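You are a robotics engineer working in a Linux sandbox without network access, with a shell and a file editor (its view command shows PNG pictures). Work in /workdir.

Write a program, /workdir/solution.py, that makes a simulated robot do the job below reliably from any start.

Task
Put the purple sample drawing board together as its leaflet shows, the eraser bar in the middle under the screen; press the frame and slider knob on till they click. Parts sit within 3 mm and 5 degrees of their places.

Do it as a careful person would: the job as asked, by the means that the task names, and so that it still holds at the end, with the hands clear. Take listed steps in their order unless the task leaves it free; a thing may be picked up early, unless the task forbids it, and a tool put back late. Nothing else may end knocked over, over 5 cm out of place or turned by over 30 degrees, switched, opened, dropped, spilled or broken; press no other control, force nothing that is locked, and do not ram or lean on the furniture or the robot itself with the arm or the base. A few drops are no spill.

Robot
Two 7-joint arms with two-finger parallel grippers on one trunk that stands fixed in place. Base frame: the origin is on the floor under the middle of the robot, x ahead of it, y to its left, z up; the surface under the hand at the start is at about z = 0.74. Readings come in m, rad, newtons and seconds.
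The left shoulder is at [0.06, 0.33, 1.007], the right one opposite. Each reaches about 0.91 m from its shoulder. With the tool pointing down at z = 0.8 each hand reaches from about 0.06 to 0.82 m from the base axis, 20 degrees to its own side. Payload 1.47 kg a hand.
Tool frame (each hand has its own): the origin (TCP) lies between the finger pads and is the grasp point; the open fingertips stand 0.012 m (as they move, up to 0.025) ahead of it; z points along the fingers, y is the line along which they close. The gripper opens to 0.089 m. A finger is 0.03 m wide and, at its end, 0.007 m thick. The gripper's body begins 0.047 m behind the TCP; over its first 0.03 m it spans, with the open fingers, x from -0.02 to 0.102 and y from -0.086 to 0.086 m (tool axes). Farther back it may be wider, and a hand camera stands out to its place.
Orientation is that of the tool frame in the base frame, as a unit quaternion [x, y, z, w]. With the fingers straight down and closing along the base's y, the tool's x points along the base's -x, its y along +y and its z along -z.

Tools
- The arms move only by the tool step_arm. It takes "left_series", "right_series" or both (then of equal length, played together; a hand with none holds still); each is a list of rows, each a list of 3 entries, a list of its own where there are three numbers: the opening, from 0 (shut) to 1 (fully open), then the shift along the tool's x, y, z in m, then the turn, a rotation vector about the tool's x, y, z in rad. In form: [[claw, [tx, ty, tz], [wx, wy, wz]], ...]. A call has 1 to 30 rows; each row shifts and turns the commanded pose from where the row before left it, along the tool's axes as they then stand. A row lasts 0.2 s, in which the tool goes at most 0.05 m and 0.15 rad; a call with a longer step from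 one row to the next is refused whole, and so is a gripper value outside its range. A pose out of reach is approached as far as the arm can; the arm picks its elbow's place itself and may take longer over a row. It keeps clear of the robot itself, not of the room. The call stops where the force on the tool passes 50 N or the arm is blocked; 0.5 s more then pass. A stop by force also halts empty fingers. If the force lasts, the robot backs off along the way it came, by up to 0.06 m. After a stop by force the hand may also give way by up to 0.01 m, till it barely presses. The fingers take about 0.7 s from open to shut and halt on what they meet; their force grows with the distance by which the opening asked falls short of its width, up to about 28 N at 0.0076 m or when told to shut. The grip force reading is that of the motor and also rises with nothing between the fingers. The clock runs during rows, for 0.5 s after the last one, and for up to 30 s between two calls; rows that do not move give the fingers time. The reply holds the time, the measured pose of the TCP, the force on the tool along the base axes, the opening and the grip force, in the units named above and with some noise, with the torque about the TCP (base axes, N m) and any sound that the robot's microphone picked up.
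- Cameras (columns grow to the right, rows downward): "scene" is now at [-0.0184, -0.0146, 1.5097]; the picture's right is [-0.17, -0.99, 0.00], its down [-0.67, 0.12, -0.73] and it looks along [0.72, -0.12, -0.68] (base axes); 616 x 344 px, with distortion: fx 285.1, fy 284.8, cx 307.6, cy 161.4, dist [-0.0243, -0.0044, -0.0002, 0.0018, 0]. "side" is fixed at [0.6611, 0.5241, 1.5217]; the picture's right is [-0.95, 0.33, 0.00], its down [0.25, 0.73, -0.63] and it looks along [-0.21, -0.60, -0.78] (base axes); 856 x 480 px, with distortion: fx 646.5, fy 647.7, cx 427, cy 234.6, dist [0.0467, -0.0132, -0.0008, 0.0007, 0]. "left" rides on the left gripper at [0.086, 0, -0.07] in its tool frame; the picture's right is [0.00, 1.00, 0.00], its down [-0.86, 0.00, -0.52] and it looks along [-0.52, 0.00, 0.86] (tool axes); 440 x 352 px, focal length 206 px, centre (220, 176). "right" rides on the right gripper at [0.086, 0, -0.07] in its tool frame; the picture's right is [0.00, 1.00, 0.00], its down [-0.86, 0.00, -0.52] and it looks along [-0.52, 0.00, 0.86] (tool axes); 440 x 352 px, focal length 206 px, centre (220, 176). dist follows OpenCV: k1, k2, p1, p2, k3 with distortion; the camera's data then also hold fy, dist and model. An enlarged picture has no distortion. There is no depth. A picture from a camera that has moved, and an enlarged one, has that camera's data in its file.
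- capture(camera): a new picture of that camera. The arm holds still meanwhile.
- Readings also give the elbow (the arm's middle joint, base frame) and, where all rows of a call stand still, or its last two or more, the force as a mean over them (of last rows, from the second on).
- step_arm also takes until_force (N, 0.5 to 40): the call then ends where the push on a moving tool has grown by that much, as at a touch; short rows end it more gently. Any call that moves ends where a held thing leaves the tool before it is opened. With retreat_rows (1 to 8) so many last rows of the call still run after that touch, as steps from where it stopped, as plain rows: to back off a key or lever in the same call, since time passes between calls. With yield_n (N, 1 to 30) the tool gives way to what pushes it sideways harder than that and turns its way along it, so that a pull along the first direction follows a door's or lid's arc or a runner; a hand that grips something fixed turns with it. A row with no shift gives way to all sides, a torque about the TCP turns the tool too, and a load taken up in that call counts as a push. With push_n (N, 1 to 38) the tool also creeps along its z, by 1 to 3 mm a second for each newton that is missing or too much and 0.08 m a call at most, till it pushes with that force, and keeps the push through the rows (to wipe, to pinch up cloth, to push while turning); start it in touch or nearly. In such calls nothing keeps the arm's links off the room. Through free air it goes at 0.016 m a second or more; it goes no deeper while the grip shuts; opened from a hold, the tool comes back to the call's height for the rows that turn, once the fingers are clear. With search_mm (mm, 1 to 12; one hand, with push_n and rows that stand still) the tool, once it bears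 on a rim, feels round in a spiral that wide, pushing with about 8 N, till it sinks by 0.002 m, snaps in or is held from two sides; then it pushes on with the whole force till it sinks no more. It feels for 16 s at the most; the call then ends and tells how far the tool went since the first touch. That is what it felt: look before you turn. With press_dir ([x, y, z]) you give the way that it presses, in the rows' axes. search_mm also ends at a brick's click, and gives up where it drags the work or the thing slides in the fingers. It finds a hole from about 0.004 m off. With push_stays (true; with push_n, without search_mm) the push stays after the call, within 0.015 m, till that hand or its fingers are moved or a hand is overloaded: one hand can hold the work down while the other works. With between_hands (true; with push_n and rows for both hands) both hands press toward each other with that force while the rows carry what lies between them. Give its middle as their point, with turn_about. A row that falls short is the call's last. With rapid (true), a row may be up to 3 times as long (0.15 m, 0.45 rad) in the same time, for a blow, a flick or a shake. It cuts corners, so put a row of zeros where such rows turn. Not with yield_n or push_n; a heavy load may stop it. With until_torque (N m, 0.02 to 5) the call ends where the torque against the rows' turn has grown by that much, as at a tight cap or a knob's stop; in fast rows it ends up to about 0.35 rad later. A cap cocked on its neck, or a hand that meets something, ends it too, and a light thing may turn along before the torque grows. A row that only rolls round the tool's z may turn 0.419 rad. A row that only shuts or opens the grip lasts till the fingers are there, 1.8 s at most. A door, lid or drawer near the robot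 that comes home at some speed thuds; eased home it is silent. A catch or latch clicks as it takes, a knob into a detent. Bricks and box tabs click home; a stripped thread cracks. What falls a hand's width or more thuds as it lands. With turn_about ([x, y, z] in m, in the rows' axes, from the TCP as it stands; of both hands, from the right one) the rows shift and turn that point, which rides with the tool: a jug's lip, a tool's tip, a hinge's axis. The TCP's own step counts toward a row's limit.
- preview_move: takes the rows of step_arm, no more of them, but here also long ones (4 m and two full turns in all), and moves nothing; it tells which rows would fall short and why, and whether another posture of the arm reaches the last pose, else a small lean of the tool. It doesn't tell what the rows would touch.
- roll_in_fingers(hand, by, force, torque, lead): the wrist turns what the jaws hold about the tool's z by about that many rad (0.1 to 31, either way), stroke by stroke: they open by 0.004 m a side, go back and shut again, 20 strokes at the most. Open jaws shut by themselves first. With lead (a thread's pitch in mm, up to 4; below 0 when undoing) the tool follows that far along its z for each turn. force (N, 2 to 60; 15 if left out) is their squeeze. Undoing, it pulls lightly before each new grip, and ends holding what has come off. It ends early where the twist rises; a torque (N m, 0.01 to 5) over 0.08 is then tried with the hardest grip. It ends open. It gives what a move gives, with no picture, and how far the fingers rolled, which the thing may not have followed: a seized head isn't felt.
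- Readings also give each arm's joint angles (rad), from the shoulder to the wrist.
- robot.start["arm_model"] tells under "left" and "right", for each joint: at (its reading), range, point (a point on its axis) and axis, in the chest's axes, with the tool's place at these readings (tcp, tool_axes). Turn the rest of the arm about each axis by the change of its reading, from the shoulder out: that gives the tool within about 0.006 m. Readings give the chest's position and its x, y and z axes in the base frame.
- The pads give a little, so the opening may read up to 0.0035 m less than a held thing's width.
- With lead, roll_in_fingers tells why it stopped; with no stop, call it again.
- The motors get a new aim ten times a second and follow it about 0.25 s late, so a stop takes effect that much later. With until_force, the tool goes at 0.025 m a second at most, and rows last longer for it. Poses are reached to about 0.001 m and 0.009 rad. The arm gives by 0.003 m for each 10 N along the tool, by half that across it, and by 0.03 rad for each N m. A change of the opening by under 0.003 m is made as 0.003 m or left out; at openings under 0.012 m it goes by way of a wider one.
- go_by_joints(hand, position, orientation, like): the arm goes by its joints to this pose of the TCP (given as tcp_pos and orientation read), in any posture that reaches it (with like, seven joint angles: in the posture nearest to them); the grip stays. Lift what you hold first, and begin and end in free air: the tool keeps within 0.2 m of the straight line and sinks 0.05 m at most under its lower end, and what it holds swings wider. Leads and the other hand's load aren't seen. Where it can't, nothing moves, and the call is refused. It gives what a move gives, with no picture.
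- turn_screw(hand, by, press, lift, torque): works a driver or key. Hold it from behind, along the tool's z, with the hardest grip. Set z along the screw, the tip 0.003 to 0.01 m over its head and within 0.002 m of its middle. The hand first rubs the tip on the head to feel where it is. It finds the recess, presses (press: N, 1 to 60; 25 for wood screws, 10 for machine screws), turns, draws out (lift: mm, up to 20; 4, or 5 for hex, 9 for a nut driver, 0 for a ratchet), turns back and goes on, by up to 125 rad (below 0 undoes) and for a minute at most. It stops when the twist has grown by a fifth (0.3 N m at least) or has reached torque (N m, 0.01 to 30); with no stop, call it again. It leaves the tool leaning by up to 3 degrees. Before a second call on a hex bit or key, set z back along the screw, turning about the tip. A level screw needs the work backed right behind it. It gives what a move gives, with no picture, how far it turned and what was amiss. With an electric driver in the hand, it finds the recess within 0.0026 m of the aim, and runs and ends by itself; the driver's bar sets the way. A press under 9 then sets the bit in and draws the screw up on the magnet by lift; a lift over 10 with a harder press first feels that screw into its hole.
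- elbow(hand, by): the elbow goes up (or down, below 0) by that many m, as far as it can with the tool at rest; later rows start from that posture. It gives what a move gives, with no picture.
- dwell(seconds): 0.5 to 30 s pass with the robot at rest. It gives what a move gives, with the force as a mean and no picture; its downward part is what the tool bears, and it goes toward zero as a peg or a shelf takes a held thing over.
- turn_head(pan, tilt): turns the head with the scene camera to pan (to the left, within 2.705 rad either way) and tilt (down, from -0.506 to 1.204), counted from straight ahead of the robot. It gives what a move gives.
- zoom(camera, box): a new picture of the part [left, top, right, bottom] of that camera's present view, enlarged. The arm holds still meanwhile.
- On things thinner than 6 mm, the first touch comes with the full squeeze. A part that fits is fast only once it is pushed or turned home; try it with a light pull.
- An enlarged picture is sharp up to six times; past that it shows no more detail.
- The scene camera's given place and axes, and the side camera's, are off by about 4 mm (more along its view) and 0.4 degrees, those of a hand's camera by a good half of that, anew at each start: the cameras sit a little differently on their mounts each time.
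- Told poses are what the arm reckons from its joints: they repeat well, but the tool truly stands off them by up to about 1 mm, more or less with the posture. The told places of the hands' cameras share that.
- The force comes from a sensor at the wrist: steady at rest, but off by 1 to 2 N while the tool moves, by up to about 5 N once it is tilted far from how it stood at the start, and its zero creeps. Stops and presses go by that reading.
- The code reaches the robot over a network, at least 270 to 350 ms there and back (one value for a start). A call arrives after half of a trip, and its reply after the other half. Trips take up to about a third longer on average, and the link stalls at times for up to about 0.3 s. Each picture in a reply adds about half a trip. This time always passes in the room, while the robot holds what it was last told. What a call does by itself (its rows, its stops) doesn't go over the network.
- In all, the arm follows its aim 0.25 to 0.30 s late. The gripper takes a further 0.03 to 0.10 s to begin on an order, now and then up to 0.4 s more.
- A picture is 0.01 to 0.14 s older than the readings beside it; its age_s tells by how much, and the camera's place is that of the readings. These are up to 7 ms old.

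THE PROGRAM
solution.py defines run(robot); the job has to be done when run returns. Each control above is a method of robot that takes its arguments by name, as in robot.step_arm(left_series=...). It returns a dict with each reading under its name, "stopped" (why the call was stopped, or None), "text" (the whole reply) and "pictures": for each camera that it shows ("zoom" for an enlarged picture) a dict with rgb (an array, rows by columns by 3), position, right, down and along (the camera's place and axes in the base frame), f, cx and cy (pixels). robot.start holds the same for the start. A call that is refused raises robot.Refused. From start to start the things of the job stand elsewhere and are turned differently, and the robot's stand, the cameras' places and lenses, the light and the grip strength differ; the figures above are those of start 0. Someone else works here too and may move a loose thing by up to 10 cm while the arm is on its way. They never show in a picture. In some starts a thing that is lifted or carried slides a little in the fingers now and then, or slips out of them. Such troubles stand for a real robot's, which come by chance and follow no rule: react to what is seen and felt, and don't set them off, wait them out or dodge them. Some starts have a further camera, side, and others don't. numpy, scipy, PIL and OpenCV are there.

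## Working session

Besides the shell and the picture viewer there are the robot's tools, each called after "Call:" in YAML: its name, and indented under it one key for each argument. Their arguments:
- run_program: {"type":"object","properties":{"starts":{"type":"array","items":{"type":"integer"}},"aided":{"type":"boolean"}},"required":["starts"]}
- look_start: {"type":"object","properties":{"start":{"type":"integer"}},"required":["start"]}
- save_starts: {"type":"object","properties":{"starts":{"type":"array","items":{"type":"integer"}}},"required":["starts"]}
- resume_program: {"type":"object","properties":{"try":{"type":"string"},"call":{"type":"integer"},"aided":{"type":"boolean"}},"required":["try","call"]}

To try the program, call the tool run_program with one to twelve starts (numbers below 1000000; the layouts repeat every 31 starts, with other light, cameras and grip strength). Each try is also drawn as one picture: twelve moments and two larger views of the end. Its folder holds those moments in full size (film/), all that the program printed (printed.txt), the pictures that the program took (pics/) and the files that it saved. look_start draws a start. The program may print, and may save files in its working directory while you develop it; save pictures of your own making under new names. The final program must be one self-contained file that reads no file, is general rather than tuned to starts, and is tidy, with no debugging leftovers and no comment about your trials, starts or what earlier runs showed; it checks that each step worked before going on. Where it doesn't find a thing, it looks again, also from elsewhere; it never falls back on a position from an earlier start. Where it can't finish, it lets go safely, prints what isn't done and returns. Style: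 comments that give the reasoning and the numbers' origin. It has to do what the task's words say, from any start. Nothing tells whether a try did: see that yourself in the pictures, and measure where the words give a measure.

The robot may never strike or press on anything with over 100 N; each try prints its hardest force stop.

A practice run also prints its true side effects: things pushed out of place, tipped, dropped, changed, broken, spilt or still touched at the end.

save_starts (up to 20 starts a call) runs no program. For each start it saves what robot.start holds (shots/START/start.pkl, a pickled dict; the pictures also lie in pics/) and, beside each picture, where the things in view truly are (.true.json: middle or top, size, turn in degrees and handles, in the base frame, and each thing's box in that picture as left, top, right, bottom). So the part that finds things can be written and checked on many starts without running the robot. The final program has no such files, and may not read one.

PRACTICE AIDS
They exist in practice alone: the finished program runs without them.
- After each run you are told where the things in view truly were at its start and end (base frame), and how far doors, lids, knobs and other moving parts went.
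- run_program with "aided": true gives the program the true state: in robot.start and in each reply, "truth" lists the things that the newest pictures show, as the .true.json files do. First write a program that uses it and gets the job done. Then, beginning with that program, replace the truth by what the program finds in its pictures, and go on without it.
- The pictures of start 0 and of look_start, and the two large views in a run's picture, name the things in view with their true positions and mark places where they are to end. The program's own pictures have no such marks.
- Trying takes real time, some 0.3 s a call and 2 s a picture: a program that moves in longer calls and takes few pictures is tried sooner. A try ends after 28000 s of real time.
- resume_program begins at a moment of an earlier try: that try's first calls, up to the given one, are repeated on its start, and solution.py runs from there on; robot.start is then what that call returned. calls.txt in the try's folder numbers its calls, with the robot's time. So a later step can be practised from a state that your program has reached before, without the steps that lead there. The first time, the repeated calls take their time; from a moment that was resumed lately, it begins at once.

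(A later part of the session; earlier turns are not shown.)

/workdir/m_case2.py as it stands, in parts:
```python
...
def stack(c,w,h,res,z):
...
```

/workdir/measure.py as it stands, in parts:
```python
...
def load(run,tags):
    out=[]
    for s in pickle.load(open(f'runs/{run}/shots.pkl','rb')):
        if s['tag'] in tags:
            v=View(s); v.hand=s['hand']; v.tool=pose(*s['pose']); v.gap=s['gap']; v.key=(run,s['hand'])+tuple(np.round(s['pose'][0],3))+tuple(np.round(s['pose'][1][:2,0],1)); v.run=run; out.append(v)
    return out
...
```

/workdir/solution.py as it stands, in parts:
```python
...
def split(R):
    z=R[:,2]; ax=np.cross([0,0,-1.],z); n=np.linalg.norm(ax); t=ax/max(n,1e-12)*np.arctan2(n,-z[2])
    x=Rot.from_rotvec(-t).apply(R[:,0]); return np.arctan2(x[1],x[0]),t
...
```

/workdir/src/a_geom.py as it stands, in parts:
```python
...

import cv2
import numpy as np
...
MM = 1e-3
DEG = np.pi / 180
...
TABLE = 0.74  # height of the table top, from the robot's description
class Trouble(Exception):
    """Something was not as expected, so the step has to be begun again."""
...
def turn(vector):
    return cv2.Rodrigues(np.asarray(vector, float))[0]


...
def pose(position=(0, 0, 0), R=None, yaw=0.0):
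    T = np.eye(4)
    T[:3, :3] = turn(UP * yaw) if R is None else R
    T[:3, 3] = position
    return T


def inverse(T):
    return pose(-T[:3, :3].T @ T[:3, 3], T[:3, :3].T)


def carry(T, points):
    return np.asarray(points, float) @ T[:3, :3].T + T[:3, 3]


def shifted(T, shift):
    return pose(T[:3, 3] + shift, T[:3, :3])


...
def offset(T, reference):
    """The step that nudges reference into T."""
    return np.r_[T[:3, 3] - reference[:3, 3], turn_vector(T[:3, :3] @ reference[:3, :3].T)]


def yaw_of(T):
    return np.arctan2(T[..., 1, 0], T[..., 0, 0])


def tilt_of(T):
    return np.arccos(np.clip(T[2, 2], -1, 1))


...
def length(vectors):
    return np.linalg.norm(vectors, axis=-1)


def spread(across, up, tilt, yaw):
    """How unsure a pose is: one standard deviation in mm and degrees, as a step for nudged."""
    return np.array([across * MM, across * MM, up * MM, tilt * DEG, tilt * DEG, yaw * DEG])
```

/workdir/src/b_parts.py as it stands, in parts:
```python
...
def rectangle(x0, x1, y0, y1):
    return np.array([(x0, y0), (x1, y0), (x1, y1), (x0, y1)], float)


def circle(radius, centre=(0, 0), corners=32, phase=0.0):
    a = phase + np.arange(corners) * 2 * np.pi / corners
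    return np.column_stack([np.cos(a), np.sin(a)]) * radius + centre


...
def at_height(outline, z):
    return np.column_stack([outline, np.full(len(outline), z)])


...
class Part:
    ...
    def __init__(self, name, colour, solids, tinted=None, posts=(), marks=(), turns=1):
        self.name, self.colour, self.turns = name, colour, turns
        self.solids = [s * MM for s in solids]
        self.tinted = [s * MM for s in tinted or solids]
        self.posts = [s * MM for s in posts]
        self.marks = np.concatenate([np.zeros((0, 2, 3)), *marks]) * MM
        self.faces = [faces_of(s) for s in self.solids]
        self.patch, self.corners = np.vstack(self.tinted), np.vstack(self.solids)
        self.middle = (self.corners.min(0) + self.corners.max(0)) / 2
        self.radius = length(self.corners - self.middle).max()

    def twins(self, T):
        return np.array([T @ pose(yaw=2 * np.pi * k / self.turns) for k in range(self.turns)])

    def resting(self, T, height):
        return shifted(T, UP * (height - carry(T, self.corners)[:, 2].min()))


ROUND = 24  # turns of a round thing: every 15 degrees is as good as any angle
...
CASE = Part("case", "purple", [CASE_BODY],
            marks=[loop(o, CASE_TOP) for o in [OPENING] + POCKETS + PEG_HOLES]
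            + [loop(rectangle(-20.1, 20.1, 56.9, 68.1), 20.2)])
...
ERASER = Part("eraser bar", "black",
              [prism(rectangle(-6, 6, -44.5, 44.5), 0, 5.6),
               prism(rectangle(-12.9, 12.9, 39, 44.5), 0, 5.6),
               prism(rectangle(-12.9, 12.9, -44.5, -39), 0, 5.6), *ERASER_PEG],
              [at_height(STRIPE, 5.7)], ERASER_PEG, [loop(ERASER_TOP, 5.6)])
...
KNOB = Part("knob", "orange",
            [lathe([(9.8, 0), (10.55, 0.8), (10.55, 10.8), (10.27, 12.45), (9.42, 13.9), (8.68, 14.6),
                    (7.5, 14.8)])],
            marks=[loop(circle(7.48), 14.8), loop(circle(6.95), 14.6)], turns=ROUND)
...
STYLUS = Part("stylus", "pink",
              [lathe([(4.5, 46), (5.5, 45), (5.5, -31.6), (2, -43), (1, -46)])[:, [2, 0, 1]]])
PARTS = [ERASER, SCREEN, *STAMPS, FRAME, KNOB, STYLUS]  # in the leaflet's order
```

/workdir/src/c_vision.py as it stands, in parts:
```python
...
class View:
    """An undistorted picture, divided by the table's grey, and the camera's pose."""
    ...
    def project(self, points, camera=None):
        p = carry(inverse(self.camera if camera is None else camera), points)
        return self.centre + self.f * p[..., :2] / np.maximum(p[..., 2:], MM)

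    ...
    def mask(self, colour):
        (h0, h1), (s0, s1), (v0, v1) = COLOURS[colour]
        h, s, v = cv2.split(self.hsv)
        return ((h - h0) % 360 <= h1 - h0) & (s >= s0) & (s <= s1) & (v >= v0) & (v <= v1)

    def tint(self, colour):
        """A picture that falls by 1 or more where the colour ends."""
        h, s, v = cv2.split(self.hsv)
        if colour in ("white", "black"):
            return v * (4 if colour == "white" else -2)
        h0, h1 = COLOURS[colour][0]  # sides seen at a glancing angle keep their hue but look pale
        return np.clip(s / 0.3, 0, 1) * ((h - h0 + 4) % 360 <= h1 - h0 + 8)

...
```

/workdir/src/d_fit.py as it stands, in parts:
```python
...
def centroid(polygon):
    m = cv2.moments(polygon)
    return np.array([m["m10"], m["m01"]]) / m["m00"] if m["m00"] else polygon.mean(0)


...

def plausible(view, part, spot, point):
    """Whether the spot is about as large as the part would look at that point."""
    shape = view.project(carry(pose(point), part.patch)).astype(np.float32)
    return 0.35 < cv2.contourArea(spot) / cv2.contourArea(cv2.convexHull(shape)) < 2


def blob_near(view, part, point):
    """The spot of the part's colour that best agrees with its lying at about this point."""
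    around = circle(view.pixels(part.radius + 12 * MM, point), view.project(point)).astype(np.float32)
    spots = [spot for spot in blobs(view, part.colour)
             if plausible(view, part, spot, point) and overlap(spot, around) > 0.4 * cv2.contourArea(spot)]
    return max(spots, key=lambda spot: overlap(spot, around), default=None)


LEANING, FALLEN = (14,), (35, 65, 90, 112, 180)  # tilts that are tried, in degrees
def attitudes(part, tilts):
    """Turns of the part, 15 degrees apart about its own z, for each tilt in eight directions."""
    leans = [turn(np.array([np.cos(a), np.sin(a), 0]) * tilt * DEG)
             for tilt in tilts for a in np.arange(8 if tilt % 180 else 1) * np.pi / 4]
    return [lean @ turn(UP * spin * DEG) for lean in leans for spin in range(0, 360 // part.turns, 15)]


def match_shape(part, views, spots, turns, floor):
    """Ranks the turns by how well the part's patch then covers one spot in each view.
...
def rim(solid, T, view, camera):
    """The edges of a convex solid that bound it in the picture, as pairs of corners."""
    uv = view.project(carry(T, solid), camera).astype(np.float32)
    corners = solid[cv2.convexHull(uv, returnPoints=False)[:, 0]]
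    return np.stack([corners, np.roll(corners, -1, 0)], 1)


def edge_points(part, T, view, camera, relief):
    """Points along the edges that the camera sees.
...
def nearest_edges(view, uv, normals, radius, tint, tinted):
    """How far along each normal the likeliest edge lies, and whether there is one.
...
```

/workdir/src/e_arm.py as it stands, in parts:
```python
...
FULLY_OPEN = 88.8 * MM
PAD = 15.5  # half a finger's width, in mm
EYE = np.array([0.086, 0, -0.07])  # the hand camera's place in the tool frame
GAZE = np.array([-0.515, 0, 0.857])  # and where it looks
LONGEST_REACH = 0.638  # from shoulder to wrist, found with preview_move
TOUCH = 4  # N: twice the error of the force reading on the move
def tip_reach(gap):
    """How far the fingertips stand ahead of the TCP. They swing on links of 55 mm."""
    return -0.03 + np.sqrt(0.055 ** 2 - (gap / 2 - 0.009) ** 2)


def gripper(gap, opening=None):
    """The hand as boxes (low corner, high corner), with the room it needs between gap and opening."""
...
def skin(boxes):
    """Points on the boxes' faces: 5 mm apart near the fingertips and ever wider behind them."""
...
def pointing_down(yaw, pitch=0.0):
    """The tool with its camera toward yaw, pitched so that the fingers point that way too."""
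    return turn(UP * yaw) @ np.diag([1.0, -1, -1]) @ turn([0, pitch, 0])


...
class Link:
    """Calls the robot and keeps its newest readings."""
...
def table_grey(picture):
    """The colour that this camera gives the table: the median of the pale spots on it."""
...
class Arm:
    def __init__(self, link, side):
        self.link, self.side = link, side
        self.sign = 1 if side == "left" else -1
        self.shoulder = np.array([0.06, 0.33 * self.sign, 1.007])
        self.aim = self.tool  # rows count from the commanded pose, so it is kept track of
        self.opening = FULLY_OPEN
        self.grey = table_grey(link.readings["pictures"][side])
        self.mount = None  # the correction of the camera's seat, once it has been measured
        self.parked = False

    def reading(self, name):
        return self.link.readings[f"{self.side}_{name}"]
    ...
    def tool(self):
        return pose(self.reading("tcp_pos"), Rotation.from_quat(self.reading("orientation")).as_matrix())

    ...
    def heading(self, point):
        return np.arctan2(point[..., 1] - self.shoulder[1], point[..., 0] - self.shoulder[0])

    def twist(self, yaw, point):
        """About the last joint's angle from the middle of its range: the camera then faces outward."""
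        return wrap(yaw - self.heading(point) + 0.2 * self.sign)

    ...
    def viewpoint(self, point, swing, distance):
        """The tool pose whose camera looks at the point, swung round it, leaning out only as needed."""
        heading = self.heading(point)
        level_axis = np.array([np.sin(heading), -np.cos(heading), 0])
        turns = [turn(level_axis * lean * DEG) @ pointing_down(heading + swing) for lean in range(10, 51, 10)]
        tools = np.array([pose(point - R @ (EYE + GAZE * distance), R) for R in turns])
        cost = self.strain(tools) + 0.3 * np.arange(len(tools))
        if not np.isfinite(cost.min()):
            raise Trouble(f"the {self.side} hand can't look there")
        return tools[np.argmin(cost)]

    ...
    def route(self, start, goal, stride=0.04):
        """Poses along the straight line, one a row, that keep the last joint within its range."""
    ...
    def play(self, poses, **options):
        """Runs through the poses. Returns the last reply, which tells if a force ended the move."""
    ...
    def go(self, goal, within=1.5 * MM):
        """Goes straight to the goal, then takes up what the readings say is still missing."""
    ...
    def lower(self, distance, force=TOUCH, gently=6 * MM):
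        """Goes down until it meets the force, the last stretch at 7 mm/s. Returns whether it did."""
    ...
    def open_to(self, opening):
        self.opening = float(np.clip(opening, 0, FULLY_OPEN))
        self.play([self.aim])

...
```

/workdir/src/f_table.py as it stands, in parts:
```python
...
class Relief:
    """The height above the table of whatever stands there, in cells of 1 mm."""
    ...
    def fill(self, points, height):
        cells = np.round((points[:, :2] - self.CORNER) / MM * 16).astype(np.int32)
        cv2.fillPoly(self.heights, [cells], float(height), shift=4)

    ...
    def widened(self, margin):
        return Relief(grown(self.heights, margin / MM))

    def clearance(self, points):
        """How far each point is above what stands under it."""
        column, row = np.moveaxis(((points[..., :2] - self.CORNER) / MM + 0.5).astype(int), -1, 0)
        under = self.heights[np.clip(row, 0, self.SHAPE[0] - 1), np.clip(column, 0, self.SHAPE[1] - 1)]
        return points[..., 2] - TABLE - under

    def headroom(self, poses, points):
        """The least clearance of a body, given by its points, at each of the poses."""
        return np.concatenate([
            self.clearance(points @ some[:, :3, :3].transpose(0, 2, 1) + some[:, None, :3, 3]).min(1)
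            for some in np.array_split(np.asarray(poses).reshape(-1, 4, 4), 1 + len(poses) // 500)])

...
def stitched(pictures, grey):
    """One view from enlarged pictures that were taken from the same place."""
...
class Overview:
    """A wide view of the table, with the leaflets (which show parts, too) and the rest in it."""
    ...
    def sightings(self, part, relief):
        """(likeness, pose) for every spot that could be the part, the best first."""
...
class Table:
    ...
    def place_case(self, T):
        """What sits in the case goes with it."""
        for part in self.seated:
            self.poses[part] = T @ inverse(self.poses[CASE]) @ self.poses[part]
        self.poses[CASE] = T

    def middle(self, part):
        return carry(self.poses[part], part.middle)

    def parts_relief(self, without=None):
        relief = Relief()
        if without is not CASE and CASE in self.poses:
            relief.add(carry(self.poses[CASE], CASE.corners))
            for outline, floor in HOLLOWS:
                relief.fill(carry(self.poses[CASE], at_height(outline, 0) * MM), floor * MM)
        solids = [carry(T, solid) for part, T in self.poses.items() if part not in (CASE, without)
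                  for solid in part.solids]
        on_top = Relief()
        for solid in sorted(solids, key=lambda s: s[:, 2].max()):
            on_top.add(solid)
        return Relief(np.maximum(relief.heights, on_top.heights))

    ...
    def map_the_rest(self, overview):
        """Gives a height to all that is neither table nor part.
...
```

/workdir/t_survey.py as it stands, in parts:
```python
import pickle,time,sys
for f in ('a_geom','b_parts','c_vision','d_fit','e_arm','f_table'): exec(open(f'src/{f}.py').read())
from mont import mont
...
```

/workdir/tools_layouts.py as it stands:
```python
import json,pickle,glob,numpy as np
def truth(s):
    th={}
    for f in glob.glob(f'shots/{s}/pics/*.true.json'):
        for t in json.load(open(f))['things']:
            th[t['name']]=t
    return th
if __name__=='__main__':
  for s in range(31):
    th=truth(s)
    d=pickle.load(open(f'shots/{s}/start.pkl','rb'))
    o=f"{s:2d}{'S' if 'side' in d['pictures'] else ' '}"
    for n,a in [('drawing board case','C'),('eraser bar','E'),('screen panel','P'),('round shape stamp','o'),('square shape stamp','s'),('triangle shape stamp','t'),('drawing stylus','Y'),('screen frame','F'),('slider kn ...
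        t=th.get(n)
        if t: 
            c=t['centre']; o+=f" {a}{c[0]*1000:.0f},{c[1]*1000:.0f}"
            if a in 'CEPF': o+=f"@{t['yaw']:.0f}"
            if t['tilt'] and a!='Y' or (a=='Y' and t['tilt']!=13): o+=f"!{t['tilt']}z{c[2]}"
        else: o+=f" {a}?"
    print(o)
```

```bash
cd /workdir && python3 - <<'E'
s=open('src/d_fit.py').read()
a=s.index('def plausible'); b=s.index('def blob_near')
s=s[:a]+'''def plausible(view, part, spot, point):
    """Whether the spot is about as large as the part would look at that point."""
    area = cv2.contourArea(spot)
    shape = view.project(carry(pose(point), part.patch)).astype(np.float32)
    if not 0.35 < area / cv2.contourArea(cv2.convexHull(shape)) < 2:
        return False
    if part is not ERASER:
        return True
    around = np.zeros(view.rgb.shape[:2], np.uint8)  # shadows are black too, but lie on nothing white
    cv2.fillConvexPoly(around, np.int32(2 * spot - centroid(spot)), 1)
    return np.sum(view.mask("white") & around.view(bool)) > 0.15 * area


'''+s[b:]
open('src/d_fit.py','w').write(s)
s=open('src/e_arm.py').read()
s=s.replace("tools = np.array([pose(point - R @ (EYE + GAZE * distance), R) for R in turns])","tools = np.array([pose(point - R @ (EYE + CLEAR_GAZE * distance), R) for R in turns])")
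s=s.replace("LONGEST_REACH =","CLEAR_GAZE = np.array([-0.375, 0, 0.927])  # 9 degrees farther from the fingers\nLONGEST_REACH =")
open('src/e_arm.py','w').write(s)
E
cat > src/g_plan.py <<'E'


# ---------------------------------------------------------------------------------------------
# Where each part belongs, and how to take it there
# ---------------------------------------------------------------------------------------------

class Seat:
    """A part's place in the case (mm).

    entry: how far above it the part meets the rim. drop: from how far above it the part may be
    let go, because the fingers don't fit into its hollow. clicks: it has to be pressed home.
    """

    def __init__(self, position, entry, yaw=0.0, drop=0.0, clicks=False):
        self.T = pose(np.array(position) * MM, yaw=yaw)
        self.entry, self.drop, self.clicks = entry * MM, drop * MM, clicks


SEATS = {ERASER: Seat((0, -13, 5.2), 14.8),
         SCREEN: Seat((0, 8, 12), 8, drop=6),
         STAMPS[0]: Seat((-96, 33, 13), 7),
         STAMPS[1]: Seat((-96, -1, 13), 7),
         STAMPS[2]: Seat((-96, -36, 13), 7),
         FRAME: Seat((0, 8, 12), 8, clicks=True),
         KNOB: Seat((0, -52, 21.2), 8, clicks=True),
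         STYLUS: Seat((96, -1, 18.4), 7, yaw=np.pi / 2, drop=5.2)}


class Hold:
    """All the grips on one spot of a part: poses of the tool in the part's frame, with costs.

    The pads close on width, may reach down to the height lowest and bear up to the height top
    (mm). Pitching the tool lengthens the arm's reach but leaves less of the pads on the part.
    best: how far ahead of the pads' middle the spot should be; ahead, the camera sees more of it.
    """

    def __init__(self, spot, width, lowest, top, yaws, best=0, cost=0.0):
        self.width, self.opening = width * MM, (width + 9) * MM
        self.skin = skin(gripper(self.width, self.opening))
        self.release_skin = skin(gripper(self.width, self.width + 4 * MM))
        grips, costs = [], []
        for pitch, ahead in itertools.product(np.arange(-24, 41, 8) * DEG, (-11, -6, 0, 7)):
            rise = (PAD + ahead * np.sign(pitch)) * abs(np.sin(pitch))
            depth = top - lowest - rise
            for yaw in yaws if depth > max(1.5, 0.35 * (top - lowest)) else ():
                R = pointing_down(yaw * DEG, pitch)
                point = np.r_[spot, lowest + rise] * MM
                grips.append(pose(point - R @ (ahead * MM, 0, tip_reach(self.width)), R))
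                costs.append(cost + abs(pitch) / (30 * DEG) + 1.5 * rise / depth + abs(ahead - best) / 16)
        self.grips, self.costs = np.array(grips), np.array(costs)


ALL_ROUND, ALONG_X, ALONG_Y = range(0, 360, 15), (0, 180), (90, 270)
HOLDS = {
    # The bar between flat pads can't turn; the peg serves where the bar can't be got at.
    ERASER: [Hold((0, y), 12, 1.3, 5.6, ALONG_Y, cost=abs(y) / 50) for y in (-15, 0, 15)]
    + [Hold((0, -39), 10.6, 7.5, 16, ALL_ROUND, cost=1.5), Hold((0, -39), 7, 17, 23, ALL_ROUND, cost=4)],
    # Only the screen's upper part is taken, so that the rest is in the recess when it is let go.
    SCREEN: [Hold((0, 0), 58, 2.5, 7, ALONG_X)],
    FRAME: [Hold((x, y), 22, 9, 14.5, ALONG_X, cost=abs(x) / 30) for x in (-26, 0, 26) for y in (-36, 36)]
    + [Hold((x, 0), 21, 9, 14.5, ALONG_Y, cost=2) for x in (-65.5, 65.5)],
    KNOB: [Hold((0, 0), 21, 3, 11.5, ALL_ROUND, best=7), Hold((0, 0), 21, 7.5, 11.5, ALL_ROUND, best=7, cost=2)],
    STYLUS: [Hold((3, 0), 11, -2.8, 0, ALONG_X)],
    **dict.fromkeys(STAMPS, [Hold((0, 0), 12.4, 10.5, 21, ALL_ROUND, best=7)])}

Plan = collections.namedtuple("Plan", "cost arm hold grip target staged")


class Planner:
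    """Chooses the arm and the grip, and a stop on the table if no one grip serves both ends."""

    def __init__(self, table, arms, part):
        self.table, self.arms, self.part = table, arms, part
        self.choices = [(hold, grip) for hold in HOLDS[part] for grip in hold.grips]
        self.grip_costs = np.concatenate([hold.costs for hold in HOLDS[part]])
        relief = table.relief(without=part)
        self.close, self.roomy = relief.widened(1.5 * MM), relief.widened(6 * MM)

    def costs(self, poses, close, drop=0.0, releasing=False):
        """By pose of the part, arm and grip: the cost of having the hand there."""
        costs = []
        for hold in HOLDS[self.part]:
            tools = np.asarray(poses)[:, None] @ hold.grips
            strain = np.stack([arm.strain(tools) for arm in self.arms], 1)
            reached = np.isfinite(strain).any(1)
            points = hold.release_skin if releasing else hold.skin
            crowding = np.full(reached.shape, np.inf)
            if reached.any():
                crowding[reached] = np.where(close.headroom(tools[reached], points) + drop < 0.2 * MM, np.inf,
                                             np.clip(-self.roomy.headroom(tools[reached], points) / (5 * MM), 0, 2))
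            costs.append(strain + crowding[:, None])
        return np.concatenate(costs, -1)

    def free_spots(self, seat):
        """Places on the bare table that both hands reach, those with the least detour first."""
        room = cv2.distanceTransform((self.roomy.heights == 0).view(np.uint8), cv2.DIST_L2, 3) * MM
        spots = np.array([(x, y, TABLE) for x in np.arange(0.36, 0.62, 0.03) for y in np.arange(-0.15, 0.16, 0.03)])
        column, row = ((spots[:, :2] - Relief.CORNER) / MM).astype(int).T
        lack = np.maximum(self.part.radius + 30 * MM - room[row, column], 0)
        far = np.maximum(np.max([length(spots - arm.shoulder) for arm in self.arms], 0) - 0.66, 0)
        detour = length(spots - self.table.middle(self.part)) + length(spots - seat[:3, 3])
        return spots[np.argsort(detour + 5 * far + 30 * lack)]

    def plan(self, seat, shunned=()):
        """The cheapest Plan for bringing the part to the pose seat. shunned: grips that failed."""
        part, T = self.part, self.table.poses[self.part]
        # The rest is known only as a block, so it counts no higher than what lies on it.
        lowest = carry(T, part.corners)[:, 2].min() - TABLE
        under = self.table.relief(part, rest=max(lowest - 1 * MM, 0)).widened(1.5 * MM)
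        on_rest = self.table.rest.clearance(np.r_[T[:2, 3], TABLE]) < 0
        taking = self.costs([T], under if on_rest else self.close)[0] + self.grip_costs
        taking += 0.3 * np.array([[arm.parked] for arm in self.arms])
        for failed in shunned:
            taking += 3 * np.array([length(offset(T @ grip, failed) * (1, 1, 1, 0.03, 0.03, 0.03)) < 0.02
                                    for _, grip in self.choices])
        seats = part.twins(seat)
        seating = self.costs(seats, self.close, SEATS[part].drop, releasing=True)

        def cheapest(costs, targets, staged):
            target, arm, choice = np.unravel_index(np.argmin(costs), costs.shape)
            return Plan(costs.min(), self.arms[arm], *self.choices[choice], targets[target], staged)

        plans = [cheapest(taking + seating, seats, False)]
        if plans[0].cost > STAGING_COST:
            spot = self.free_spots(seat)[0]
            stops = np.array([part.resting(pose(spot, yaw=yaw), TABLE) for yaw in np.arange(12) * 30 * DEG])
            stopping = self.costs(stops, self.close)
            onward = (stopping + seating.min(0) + self.grip_costs).min((1, 2), keepdims=True)
            plans.append(cheapest(taking + stopping + onward + STAGING_COST, stops, True))
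        return min(plans, key=lambda plan: plan.cost)


STAGING_COST = 3.5  # a second carry is one more chance to slip: it has to save a poor grip
E
sed -i 's/^import cv2$/import collections\nimport itertools\n\nimport cv2/' src/a_geom.py
cat > t_plan.py <<'E'
import pickle,time,sys,json
for f in ('a_geom','b_parts','c_vision','d_fit','e_arm','f_table','g_plan'): exec(open(f'src/{f}.py').read())
from tools_layouts import truth
names={'drawing board case':CASE,'eraser bar':ERASER,'screen panel':SCREEN,'triangle shape stamp':STAMPS[0],'square shape stamp':STAMPS[1],'round shape stamp':STAMPS[2],'screen frame':FRAME,'slider knob':KNOB,'drawing stylus':STYLUS}
class R:
    Refused=Exception
for s in map(int,sys.argv[1:]):
    R.start=pickle.load(open(f'shots/{s}/start.pkl','rb')); L=Link(R); arms=[Arm(L,'left'),Arm(L,'right')]
    th=truth(s); tb=Table(); t=time.time()
    for n,p in names.items():
        c=np.array(th[n]['centre']); T=pose(yaw=th[n]['yaw']*DEG); tb.poses[p]=shifted(T,c-carry(T,p.middle))
        if p not in(ERASER,SCREEN,STYLUS) or c[2]<.754: tb.poses[p][2,3]=TABLE
    r=th.get('parts rest')
    if r: tb.rest.fill(carry(pose(r['centre'],yaw=r['yaw']*DEG),at_height(rectangle(-62,62,-115,115),0)*MM),.02)
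    o=f'{s:2d}'
    for p in PARTS:
        seat=tb.poses[CASE]@SEATS[p].T
        for k in range(2):
            pl=Planner(tb,arms,p).plan(seat)
            g=pl.grip; pitch=np.degrees(np.arcsin(g[2,0]))
            o+=f" {p.name[:3]}:{pl.arm.side[0]}{HOLDS[p].index(pl.hold)},{pitch:.0f},{pl.cost:.1f}{'>' if pl.staged else ''}"
            tb.poses[p]=pl.target
            if not pl.staged: break
    print(o,round(time.time()-t))
E
python3 t_plan.py $(seq 0 30)
```

```text
 0 era:l1,0,0.0 scr:l0,16,2.3 tri:l0,0,0.0 squ:l0,0,0.0 rou:l0,16,2.1 fra:r3,0,0.0 kno:r0,0,0.8 sty:r0,0,3.8 15
 1 era:l4,16,5.7 scr:l0,0,1.3 tri:l0,8,0.9 squ:l0,0,0.0 rou:l0,0,0.0 fra:r4,0,0.9 kno:l0,8,1.8 sty:l0,0,2.4 17
 2 era:l1,0,0.0 scr:l0,0,1.4 tri:l0,8,0.9 squ:r0,8,0.9 rou:r0,8,0.9 fra:r3,0,0.0 kno:l0,0,0.8 sty:l0,0,2.4 13
 3 era:l2,0,0.5 scr:l0,0,1.3 tri:r0,8,0.9 squ:r0,8,0.9 rou:l0,8,1.4 fra:r2,0,0.0 kno:r0,8,1.3 sty:l0,0,2.9 13
 4 era:l2,16,2.7 scr:l0,0,1.3 tri:r0,0,0.0 squ:r0,0,0.0 rou:r0,8,0.9 fra:r2,0,0.2 kno:r0,24,2.3 sty:r0,0,3.6 14
 5 era:l1,0,0.0 scr:l0,8,2.0 tri:r0,8,1.0 squ:l0,0,0.0 rou:l0,32,2.6 fra:r2,0,0.0 kno:r0,0,1.1 sty:r0,0,4.8 13
 6 era:r1,0,0.0 scr:l0,0,1.3 tri:l0,16,2.1 squ:r0,8,0.9 rou:r0,0,0.0 fra:r3,0,0.1 kno:r0,0,0.8 sty:l0,0,2.7 11
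 7 era:r1,0,0.0 scr:l0,0,1.1 tri:r0,8,1.3 squ:l0,8,1.0 rou:r0,0,0.4 fra:r2,0,0.0 kno:r0,-16,2.0 sty:l0,0,2.0 11
 8 era:l1,0,1.6 scr:l0,0,1.4 tri:l0,0,0.0 squ:r0,8,1.1 rou:l0,16,1.9 fra:r3,0,0.0 kno:r0,8,1.2 sty:l0,0,3.3 11
 9 era:l1,0,0.8 scr:l0,0,1.3 tri:r0,0,0.4 squ:l0,0,0.1 rou:r0,0,0.0 fra:r2,0,0.0 kno:r0,8,1.6 sty:l0,0,2.4 11
10 era:l1,0,1.0 scr:l0,0,1.3 tri:l0,24,2.2 squ:l0,0,0.0 rou:r0,0,0.4 fra:r2,0,0.0 kno:r0,0,0.8 sty:r0,0,4.5 12
11 era:l1,0,0.2 scr:l0,0,1.3 tri:l0,8,1.1 squ:l0,0,0.0 rou:r0,16,1.9 fra:r2,0,0.1 kno:r0,-16,1.1 sty:l0,0,2.4 10
12 era:l2,0,0.3 scr:l0,-16,inf tri:r0,0,0.0 squ:l0,0,0.0 rou:r0,0,0.0 fra:r3,0,0.0 kno:r0,24,2.4 sty:l0,0,3.7 10
13 era:l1,0,1.1 scr:l0,0,1.3 tri:l0,0,0.0 squ:l0,0,0.0 rou:r0,0,0.0 fra:r2,0,0.1 kno:r0,-16,1.1 sty:l0,0,2.4 10
14 era:l1,0,0.0 scr:l0,0,1.3 tri:r0,0,0.9 squ:l0,8,0.9 rou:r0,0,0.2 fra:r2,0,0.0 kno:r0,-16,1.1 sty:r0,0,2.4 9
15 era:l1,0,1.0 scr:l0,0,1.3 tri:l0,16,2.1 squ:l0,0,0.0 rou:r0,8,1.1 fra:r2,0,0.2 kno:r0,0,0.8 sty:l0,0,2.7 12
16 era:r1,0,0.0 scr:l0,0,1.4 tri:r0,0,0.4 squ:r0,0,0.1 rou:r0,8,0.9 fra:r3,0,0.0 kno:l0,8,1.2 sty:l0,16,4.8 9
17 era:l1,0,0.0 scr:l0,0,1.3 tri:l0,0,0.8 squ:l0,0,0.0 rou:r0,0,0.0 fra:r3,0,0.0 kno:r0,-16,1.1 sty:l0,0,2.4 9
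18 era:l1,0,0.6 scr:l0,0,1.4 tri:l0,8,1.6 squ:l0,0,0.0 rou:l0,24,2.2 fra:r2,0,0.1 kno:l0,-16,1.1 sty:l0,0,2.7 10
19 era:r1,16,1.9 scr:l0,0,6.5 tri:r0,24,2.3 squ:l0,32,2.6 rou:l0,32,2.6 fra:r2,0,0.1 kno:r0,24,2.4 sty:l0,0,2.1 4
20 era:l2,0,0.8 scr:l0,16,3.3 tri:l0,32,2.6 squ:l0,0,0.0 rou:r0,8,0.9 fra:l4,0,0.9 kno:r0,0,0.8 sty:l0,0,3.8 9
21 era:l1,0,0.2 scr:l0,0,1.2 tri:l0,0,0.0 squ:l0,8,1.0 rou:l0,8,0.9 fra:l2,0,0.0 kno:r0,0,0.8 sty:l0,0,2.1 10
22 era:l1,0,0.9 scr:l0,0,1.4 tri:r0,0,0.0 squ:r0,16,2.0 rou:r0,32,2.6 fra:l3,0,0.2 kno:r0,0,0.8 sty:l0,0,4.3 8
23 era:r1,0,0.0 scr:l0,0,1.3 tri:r0,8,1.6 squ:r0,0,0.5 rou:r0,8,0.9 fra:r2,0,0.1 kno:l0,8,1.5 sty:l0,0,2.7 9
24 era:l1,0,0.0 scr:l0,0,1.3 tri:r0,8,0.9 squ:l0,0,0.0 rou:l0,0,0.0 fra:r3,0,0.0 kno:l0,8,1.1 sty:l0,0,2.4 10
25 era:l1,0,0.0 scr:l0,-16,inf tri:r0,0,0.8 squ:r0,0,0.0 rou:r0,16,1.9 fra:r2,0,0.5 kno:l0,8,1.2 sty:l0,0,2.4 10
26 era:l1,16,2.3 scr:l0,16,3.9 tri:r0,0,0.0 squ:r0,0,0.0 rou:l0,32,2.9 fra:r2,0,0.0 kno:r0,32,2.8 sty:l0,0,3.0 9
27 era:l1,0,0.8 scr:l0,0,1.6 tri:l0,0,0.0 squ:l0,8,0.9 rou:l0,8,1.6 fra:r2,0,0.0 kno:l0,24,2.4 sty:l0,0,2.4 10
28 era:l1,0,0.8 scr:l0,0,2.5 tri:l0,24,2.3 squ:l0,8,1.0 rou:r0,32,2.6 fra:r1,0,1.0 kno:l0,0,0.8 sty:l0,16,5.0 12
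29 era:l1,0,2.4 scr:l0,0,1.3 tri:r0,0,0.0 squ:r0,0,0.0 rou:r0,0,0.0 fra:r3,0,0.0 kno:l0,0,0.8 sty:l0,0,2.4 14
30 era:l4,0,5.1 scr:l0,8,2.1 tri:r0,0,0.0 squ:r0,0,0.0 rou:r0,8,0.9 fra:r3,0,0.0 kno:r0,8,1.6 sty:r0,0,3.6 9
```

```bash
cd /workdir && cat > src/h_job.py <<'E'


# ---------------------------------------------------------------------------------------------
# The job
# ---------------------------------------------------------------------------------------------

TRIES = 6  # for each part
FLAT_ON_TABLE = np.array([1, 1, 0.1, 0.02, 0.02, 1])  # narrows a spread for what stands on the table


def rolled_upright(T):
    """The stylus looks the same however it is rolled, so take its y as level."""
    y = np.cross(UP, T[:3, 0])
    y /= length(y)
    return pose(T[:3, 3], np.column_stack([T[:3, 0], y, np.cross(T[:3, 0], y)]))


class Job:
    def __init__(self, robot):
        self.link = Link(robot)
        self.arms = [Arm(self.link, side) for side in ("left", "right")]
        self.table = Table()
        self.head_error = np.zeros(3)  # what puts the head camera's places on those of the hands
        self.shunned = []  # tool poses at which a grip failed
        self.mistaken = []  # places where a close look showed no part
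        self.load = None  # (part, its pose in the tool frame) while one is held

    # -- getting about

    def travel(self, arm, goal):
        """Goes up, across and down, clear of all that is known, to the goal or as low over it as is safe."""
        for other in self.arms:
            if other is not arm and not other.parked and other.in_the_way:
                self.park(other)
        arm.in_the_way = True
        body, margin, carried = skin(gripper(max(arm.gap, arm.opening))), 20 * MM, None
        if self.load:
            carried, held = self.load
            body, margin = np.vstack([body, carry(held, carried.hull_points)]), 10 * MM
        relief = self.table.relief(without=carried).widened(10 * MM)
        way = np.array([arm.aim] + arm.route(arm.aim, goal, stride=0.01))
        safe = way[:, 2, 3] + margin - relief.headroom(way, body)
        corners = [shifted(T, UP * max(safe.max() - T[2, 3], 0)) for T in (arm.aim, goal)]
        end = shifted(goal, UP * max(safe[-1] - goal[2, 3], 0))
        if corners[0][2, 3] > arm.aim[2, 3] + MM:
            arm.rise(corners[0][2, 3] - arm.aim[2, 3])
        if corners[1][2, 3] > end[2, 3] + MM:
            arm.go(corners[1], within=4 * MM)
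        arm.go(end)

    def park(self, arm):
        """Beside its shoulder a hand is clear of the other arm and of the head camera's view."""
        place = np.array([0.33, 0.56 * arm.sign, 0.98])
        arm.in_the_way = False
        if arm.aim[2, 3] < 0.86:
            arm.rise(0.87 - arm.aim[2, 3])
        arm.go(pose(place, pointing_down(arm.heading(place) - 0.6 * arm.sign)), within=0.01)
        arm.parked = True

    def views_of(self, arm, point, size, swings):
        views = []
        for swing in swings:
            self.travel(arm, arm.viewpoint(point, swing * DEG, max(0.19, 0.85 * size)))
            views.append(arm.look(point, size))
        return views

    # -- finding things

    def overview(self):
        """The table as the head camera sees it, in four enlarged pictures."""
        for arm in self.arms:
            if not arm.parked:
                self.park(arm)
        self.link("turn_head", pan=0, tilt=0.9)
        whole = self.link("capture", camera="scene")["pictures"]["scene"]
        uv = View.of(whole).project([(x, y, TABLE) for x in (0.3, 0.95) for y in (-0.56, 0.54)])
        columns, rows = np.linspace(uv.min(0), uv.max(0), 3).T
        tiles = [self.link("zoom", camera="scene", box=[columns[i] - 3, rows[k] - 3, columns[i + 1] + 3, rows[k + 1] + 3])
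                 ["pictures"]["zoom"] for i in (0, 1) for k in (0, 1)]
        view = stitched(tiles, table_grey(whole))
        view.camera = shifted(view.camera, self.head_error)
        return Overview(view)

    def survey(self):
        """Finds the case, the loose parts and all else on the table anew."""
        overview, table = self.overview(), self.table
        found = overview.sightings(CASE, Relief())
        if not found:
            raise Trouble("the case is not to be seen")
        seen, known = found[0][1], table.poses.get(CASE)
        moved = known is None or length(seen[:2, 3] - known[:2, 3]) > 5 * MM or abs(np.sin(yaw_of(seen) - yaw_of(known))) > 0.04
        if moved:
            table.place_case(seen)
        self.sight_parts(overview)
        if moved:
            self.measure_case(min(self.arms, key=lambda arm: length(arm.shoulder - seen[:3, 3])))
            shift = (table.poses[CASE] - seen)[:3, 3] * (1, 1, 0)
            self.head_error += shift
            overview.view.camera = shifted(overview.view.camera, shift)
            self.sight_parts(overview)

    def sight_parts(self, overview):
        table = self.table
        loose = [part for part in PARTS if part not in table.seated]
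        for part in loose:
            table.poses.pop(part, None)
        relief = table.parts_relief()
        for part in loose:
            found = [(likeness - 0.3 * sum(length(T[:2, 3] - p[:2]) < 0.02 for p in self.mistaken), T)
                     for likeness, T in overview.sightings(part, relief)]
            if found:
                table.poses[part] = max(found, key=lambda f: f[0])[1]
        table.map_the_rest(overview)

    def measure_case(self, arm):
        """Three views from round the case show where it is, and how the camera sits on the hand."""
        table, first = self.table, arm.mount is None
        views = self.views_of(arm, table.middle(CASE), 0.28, (50 * arm.sign, 0, -50 * arm.sign))
        spots = [blob_near(view, CASE, table.middle(CASE)) for view in views]
        if any(spot is None for spot in spots):
            raise Trouble("the case is not where it was")
        relief = table.parts_relief(without=CASE).widened(2 * MM)
        turns = [table.poses[CASE][:3, :3] @ turn(UP * a) for a in (0, np.pi)]
        fit = max((Fit(CASE, pose(np.r_[T[:2, 3], TABLE], yaw=yaw_of(T)), views, spread(5, 1, 1, 3) * FLAT_ON_TABLE,
                       7 * MM, relief, calibrate=first)
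                   for _, T in match_shape(CASE, views, spots, turns, TABLE)), key=lambda fit: fit.score)
        if fit.score < 0.6:
            raise Trouble("the case is not where it was")
        if first:
            arm.mount = fit.mount
        table.place_case(fit.T)

    def refit_case(self, views, relief):
        """The case as these views show it: the part in them then shares the camera's errors."""
        fit = Fit(CASE, self.table.poses[CASE], views, spread(0.8, 4, 2, 0.25) * FLAT_ON_TABLE, 2 * MM, relief.widened(2 * MM))
        if fit.score < 0.5:
            raise Trouble("the case is not where it was")
        self.table.place_case(fit.T)

    def locate(self, arm, part):
        """Measures the part, however it lies, in two views from near by. Returns them."""
        table, point = self.table, self.table.middle(part)
        if arm.mount is None:
            self.measure_case(arm)
        swings = sorted((-30, 30), key=lambda s: abs(s * DEG - arm.twist(yaw_of(arm.aim), arm.aim[:3, 3])))
        views = self.views_of(arm, point, 2 * part.radius + 45 * MM, swings)
        relief = table.parts_relief(without=part).widened(1 * MM)
        fits = [Fit(part, table.poses[part], views, spread(2, 2, 3, 3), 3 * MM, relief)]
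        spots = [blob_near(view, part, point) for view in views]
        for tilts in ((0, *LEANING), FALLEN) if all(spot is not None for spot in spots) else ():
            for _, T in match_shape(part, views, spots, attitudes(part, tilts), point[2] - part.middle[2])[:6]:
                fits.append(Fit(part, T, views, spread(3, 4, 10, 8), 4 * MM, relief))
            if max(fit.score for fit in fits) > 0.75:
                break
        fit = max(fits, key=lambda fit: fit.score * min(fit.count / 100, 1))
        if fit.score < 0.55 or fit.count < 60:
            self.mistaken.append(point)
            raise Trouble("it is not where it seemed to be")
        T = rolled_upright(fit.T) if part is STYLUS else fit.T
        if tilt_of(T) < 2.5 * DEG:  # then it lies level, which is known better than it can be seen
            level = Fit(part, pose(T[:3, 3], yaw=yaw_of(T)), views, spread(1, 1, 0.02, 1), 1 * MM, relief)
            T = level.T if level.score > fit.score - 0.05 else T
        table.poses[part] = T
        return views

    def seat(self, part):
        """Where the part belongs. The knob belongs on the eraser's peg, wherever that has slid."""
        case = self.table.poses[CASE]
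        seat = SEATS[part].T.copy()
        if part is KNOB:
            seat[:2, 3] = carry(inverse(case) @ self.table.poses[ERASER], (0, -39 * MM, 20 * MM))[:2]
        return case @ seat

    def misplacement(self, part):
        """How far the part is from its seat: (aside, above), both at its worst corner."""
        T = self.table.poses[part]
        corners = part.corners * ((0, 0, 1) if part.turns == ROUND else (1, 0, 0) if part is STYLUS else 1)
        errors = min((carry(T, corners) - carry(seat, corners) for seat in part.twins(self.seat(part))),
                     key=lambda e: length(e).max())
        return length(errors[:, :2]).max(), errors[:, 2].max()

    # -- handling them

    def pick(self, part, plan):
        arm, hold, table = plan.arm, plan.hold, self.table
        if arm.mount is None:
            self.measure_case(arm)
        self.travel(arm, shifted(table.poses[part] @ plan.grip, UP * 20 * MM))
        # It may have been moved meanwhile, and this posture has its own small errors.
        view = arm.look(table.middle(part), 2 * part.radius + 15 * MM)
        fit = Fit(part, table.poses[part], [view], spread(1, 0.3, 0.2, 1), 3 * MM, table.parts_relief(part).widened(1 * MM))
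        if fit.score < 0.5:
            raise Trouble("it is no longer where it was")
        table.poses[part] = fit.T
        grip = fit.T @ plan.grip
        self.shunned.append(grip)
        arm.opening = hold.opening
        arm.go(shifted(grip, UP * (arm.aim[2, 3] - grip[2, 3])), within=0.7 * MM)
        touched = arm.lower(arm.aim[2, 3] - grip[2, 3])
        if touched and arm.tool[2, 3] > grip[2, 3] + 1.2 * MM:
            raise Trouble("the fingers met something on the way down")
        arm.go(shifted(grip, UP * 0.7 * MM * touched), within=0.6 * MM)
        held = inverse(arm.tool) @ fit.T
        arm.open_to(0)
        if not -3.5 * MM < arm.gap - hold.width < 2 * MM:  # the pads give by up to 3.5 mm
            raise Trouble("the fingers did not close on it")
        self.shunned.pop()
        self.load = part, held
        arm.rise(15 * MM)

    def refit_load(self, arm, view):
        """Measures the held part. It is mostly as it was taken, but it may have slid or swung."""
        part, held = self.load
        T, axes = arm.tool @ held, arm.tool[:3, :3]
        firm = Fit(part, T, [view], np.r_[0.3 * MM, 0.5 * MM, 0.3 * MM, 0.4 * DEG, 0.4 * DEG, 1 * DEG], 1.5 * MM, axes=axes)
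        slid = [Fit(part, shifted(T, -UP * down * MM), [view], np.r_[1.5 * MM, 0.5 * MM, 2.5 * MM, 1.5 * DEG, 4 * DEG, 2 * DEG],
                    3 * MM, axes=axes) for down in (0, 3.5, 7)]
        fit = max(slid, key=lambda fit: fit.score)
        fit = firm if firm.score > fit.score - 0.08 else fit
        if fit.score < 0.45:
            raise Trouble("it is not in the fingers as it was")
        self.load = part, inverse(arm.tool) @ fit.T
        view.in_front += [(fit.T, faces) for faces in part.faces]
        return fit.T

    def align(self, arm, twin, height):
        """Brings the held part straight over its seat, by pictures that show it and the case."""
        part = self.load[0]
        for look in range(4):
            view = arm.look(carry(arm.tool @ self.load[1], part.middle), max(2 * part.radius + 10 * MM, 0.11))
            T = self.refit_load(arm, view)
            self.refit_case([view], self.table.parts_relief(without=(CASE, part)))
            goal = shifted(self.seat(part) @ twin, UP * height)
            error = carry(T, part.corners) - carry(goal, part.corners)
            if look and length(error[:, :2]).max() < 0.35 * MM and abs(error[:, 2]).max() < 1.5 * MM:
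                return
            goal = goal @ inverse(self.load[1])
            if arm.aim[2, 3] - goal[2, 3] > 4 * MM:
                arm.go(shifted(goal, UP * (arm.aim[2, 3] - goal[2, 3])))
                if arm.lower(arm.aim[2, 3] - goal[2, 3], gently=2 * MM):
                    raise Trouble("it met something over its place")
            arm.go(goal, within=0.2 * MM)

    def insert(self, part, plan):
        arm, seat = plan.arm, SEATS[part]
        twin = inverse(self.seat(part)) @ plan.target
        twin[:3, 3] = 0
        self.travel(arm, shifted(plan.target, UP * (seat.entry + 10 * MM)) @ inverse(self.load[1]))

        def missing():
            return (arm.tool @ self.load[1] - self.seat(part))[2, 3]

        for _ in range(3):
            self.align(arm, twin, seat.entry + 2 * MM)
            arm.lower(missing() + 1 * MM, gently=1)
            note(f"down: missing {missing() / MM:.1f}")
            if missing() > seat.entry - 1.2 * MM or (missing() > seat.drop + 2 * MM and not seat.clicks):
                reply = arm.play([arm.aim], push_n=8, search_mm=3, press_dir=(arm.aim[:3, :3].T @ -UP).tolist())
                note(f"searched: missing {missing() / MM:.1f}")
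            if seat.clicks:
                reply = arm.play([arm.aim] * 8, push_n=30, press_dir=(arm.aim[:3, :3].T @ -UP).tolist())
                note(f"pushed: missing {missing() / MM:.1f}")
            if missing() < (seat.entry - 1.2 * MM if seat.clicks or seat.drop else 2 * MM):
                break
            arm.rise(seat.entry + 3 * MM - missing())
        self.let_go(arm, plan.hold.width)
        self.table.poses[part] = self.seat(part) @ twin

    def let_go(self, arm, width):
        part, held = self.load
        self.table.poses[part], self.load = arm.tool @ held, None
        arm.open_to(width + 4.5 * MM)
        arm.rise(25 * MM)
        arm.open_to(FULLY_OPEN)

    def set_down(self, arm, target):
        self.travel(arm, shifted(target, UP * 10 * MM) @ inverse(self.load[1]))
        arm.lower(arm.aim[2, 3] - (target @ inverse(self.load[1]))[2, 3] + 1.5 * MM, gently=10 * MM)
        self.let_go(arm, arm.gap)

    def install(self, part):
        table = self.table
        if part not in table.poses:
            raise Trouble("it is not to be seen")
        arm = Planner(table, self.arms, part).plan(self.seat(part)).arm
        for _ in range(4):
            views = self.locate(arm, part)
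            if length(table.middle(part) - carry(self.seat(part), part.middle)) < 15 * MM:
                self.refit_case(views, table.parts_relief(without=CASE))
                aside, above = self.misplacement(part)
                note(f"aside {aside / MM:.2f} above {above / MM:.2f}")
                if aside < 2 * MM and above < 1.5 * MM:
                    table.seated.append(part)
                    return
            plan = Planner(table, self.arms, part).plan(self.seat(part), self.shunned)
            if not np.isfinite(plan.cost):
                raise Trouble("no grip reaches it")
            arm = plan.arm
            self.pick(part, plan)
            if plan.staged:
                self.set_down(arm, plan.target)
            else:
                self.insert(part, plan)
        raise Trouble("it does not sit")

    def recover(self):
        """Puts down what is still held, and leaves both hands open and off the table."""
        for arm in self.arms:
            if arm.parked:
                continue
            arm.aim = arm.tool
            if self.load and arm.gap > 3 * MM:
                part = self.load[0]
                spot = Planner(self.table, self.arms, part).free_spots(arm.tool)[0]
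                self.set_down(arm, part.resting(pose(spot, yaw=yaw_of(arm.tool @ self.load[1])), TABLE))
            elif self.load:
                self.table.poses.pop(self.load[0])
            self.load = None
            if arm.opening < FULLY_OPEN:
                arm.open_to(max(arm.opening, arm.gap + 4.5 * MM))
                arm.rise(30 * MM)
                arm.open_to(FULLY_OPEN)

    def do(self):
        surveyed = False
        for part in PARTS:
            for _ in range(TRIES):
                try:
                    if not surveyed:
                        self.recover()
                        self.survey()
                        surveyed = True
                    self.install(part)
                    break
                except Trouble as trouble:
                    print(f"{part.name}: {trouble}")
                    surveyed = False
            else:
                return


def run(robot):
    job = Job(robot)
    job.do()
    job.recover()
    for arm in job.arms:
        job.park(arm)
    undone = [part.name for part in PARTS if part not in job.table.seated]
    print(f"Not in place: {', '.join(undone)}." if undone else "The drawing board is put together.")
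E
python3 - <<'E'
s=open('src/f_table.py').read()
s=s.replace('''        for part in self.seated:
            self.poses[part] = T''','''        for part in self.seated:
            self.poses[part] = T''')
s=s.replace("def parts_relief(self, without=None):\n        relief = Relief()\n        if without is not CASE and CASE in self.poses:","def parts_relief(self, without=None):\n        without, relief = np.ravel(without), Relief()\n        if CASE not in without and CASE in self.poses:")
s=s.replace("if part not in (CASE, without)","if part not in (CASE, *without)")
open('src/f_table.py','w').write(s)
s=open('src/b_parts.py').read()
s=s.replace("        self.middle = (","        low, high = self.corners.min(0), self.corners.max(0)\n        self.hull_points = np.vstack([self.corners, *(np.linspace(s, s.mean(0), 4).reshape(-1, 3) for s in self.solids)])\n        self.middle = (").replace("(self.corners.min(0) + self.corners.max(0)) / 2","(low + high) / 2")
open('src/b_parts.py','w').write(s)
s=open('src/e_arm.py').read()
s=s.replace("        self.parked = False\n\n    def reading","        self.parked, self.in_the_way = False, True\n\n    def reading")
open('src/e_arm.py','w').write(s)
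E
cat > src/z_dev.py <<'E'


# ------------------------------------ development hooks (not in the final program)
import os, pickle, time, traceback
np.set_printoptions(suppress=True, precision=2, linewidth=170)
_LOG = open("log.txt", "a", buffering=1)
_S = dict(calls=0, pics=0, job=None, fits=[], t=time.time())
def note(*a):
    print(f"[{_S['calls']}]", *a, file=_LOG)
_call = Link.__call__
def _logged(self, control, **k):
    r = _call(self, control, **k); _S['calls'] += 1
    opts = {a: b for a, b in k.items() if 'series' not in a and a not in ('box', 'press_dir')}
    if control == 'step_arm' and (opts or r['stopped'] or 'click' in r['text'] or 'thud' in r['text']):
        h = 'left' if 'left_series' in k else 'right'
        extra = [l for l in r['text'].split('\n') if not l.startswith(('left_', 'right_', 'chest', 'head', 'clock'))]
        note('   ', h[0], opts, 'F', r[h + '_contact_force'], 'gap', r[h + '_finger_gap'], 'z', r[h + '_tcp_pos'][2], ' | '.join(extra)[:260])
    return r
Link.__call__ = _logged
_look = Arm.look
def _look2(self, point, size):
    v = _look(self, point, size); v.n = _S['calls']; return v
Arm.look = _look2
_fit = Fit.__init__
def _fit2(self, part, guess, views, unsure, reach, relief=None, **k):
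    _fit(self, part, guess, views, unsure, reach, relief, **k)
    if hasattr(views[0], 'n'): _S['fits'].append((self, part, guess, views, relief))
Fit.__init__ = _fit2
def _flush():
    groups = {}
    for f in _S['fits']: groups.setdefault((f[3][0].n, f[1].name), []).append(f)
    _S['fits'] = []
    os.makedirs('ov', exist_ok=True)
    for (n, name), fs in groups.items():
        fit, part, guess, views, relief = max(fs, key=lambda f: f[0].score)
        d = offset(fit.T, fs[0][2])
        note(f'    fit {n} {name}', np.array([f[0].score for f in fs]), fit.count, 'd', np.r_[d[:3] / MM, d[3:] / DEG], 'z', round((fit.T[2, 3] - TABLE) / MM, 1), 'tilt', round(tilt_of(fit.T) / DEG, 1))
        for v in views:
            im = np.clip(v.rgb * 140, 0, 255).astype(np.uint8)[..., ::-1].copy()
            cam = v.camera @ fit.mount
            keep = v.in_front
            if part is not CASE: v.in_front = keep[:8]
            P, uv, N, t = edge_points(part, fit.T, v, cam, relief); v.in_front = keep
            if len(P):
                e, ok = nearest_edges(v, uv, N, 2.5, v.tint(part.colour), t)
                for p, o in zip(uv, ok & (abs(e) < 1.1)): cv2.circle(im, tuple(np.round(p * 16).astype(int)), 10, (0, 255, 0) if o else (0, 0, 255), -1, shift=4)
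            cv2.imwrite(f'ov/{v.n:03d}_{name.split()[0]}.jpg', im)
def _wrap(cls, name, show=None):
    f = getattr(cls, name)
    def g(self, *a, **k):
        if show is None: note(name, *[getattr(x, 'name', getattr(x, 'side', '')) for x in a], f"t={_S['job'].link.readings['clock']:.0f}" if _S['job'] else '')
        try:
            r = f(self, *a, **k)
            if show: show(self, r, *a)
            return r
        except Trouble as t:
            if not hasattr(t, 'told'): t.told = 1; note('TROUBLE', name, t)
            raise
        finally: _flush()
    setattr(cls, name, g)
for _n in ('survey', 'measure_case', 'locate', 'pick', 'insert', 'set_down', 'install', 'recover', 'press'):
    if hasattr(Job, _n): _wrap(Job, _n)
_wrap(Job, 'refit_case', lambda s, r, *a: None)
def _plan(s, p, *a):
    note(f"  plan {p.arm.side} hold {HOLDS[s.part].index(p.hold)} pitch {np.degrees(np.arcsin(p.grip[2, 0])):.0f} cost {p.cost:.1f} staged {p.staged}")
_wrap(Planner, 'plan', _plan)
_wrap(Arm, 'go', lambda s, r, goal, *a: note('    go miss', np.r_[offset(s.tool, goal)[:3] / MM, offset(s.tool, goal)[3:] / DEG]) if os.environ.get('GO') or (_S['job'].load and goal[2, 3] < TABLE + .065 and length(s.tool[:2,3]-_S['job'].table.poses[CASE][:2,3])<.13) else None)
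def _sight(s, r, ov):
    note('  sighted', {p.name[:3]: tuple(int(x) for x in s.table.middle(p) * 1e3 - (0, 0, 740)) + (int(tilt_of(T) / DEG),) for p, T in s.table.poses.items()})
    cv2.imwrite(f"ov/{_S['calls']:03d}_survey.jpg", np.clip(ov.view.rgb * 140, 0, 255).astype(np.uint8)[..., ::-1])
_wrap(Job, 'sight_parts', _sight)
_init = Job.__init__
def _init2(self, robot):
    _init(self, robot); _S['job'] = self; os.makedirs('ov', exist_ok=True)
Job.__init__ = _init2
_run = run
def run(robot):
    try: _run(robot)
    except Exception: note(traceback.format_exc()); raise
    finally: note('mounts', [None if a.mount is None else offset(a.mount, np.eye(4)) * 1e3 for a in _S['job'].arms], 'real', round(time.time() - _S['t']))
E
cat > build.sh <<'E'
#!/bin/bash
cd /workdir
cat src/[a-y]_*.py > solution.py
[ "$1" = dev ] && cat src/z_dev.py >> solution.py
python3 -m py_compile solution.py && wc -l solution.py
E
chmod +x build.sh; ./build.sh dev
```

```text
1457 solution.py
```

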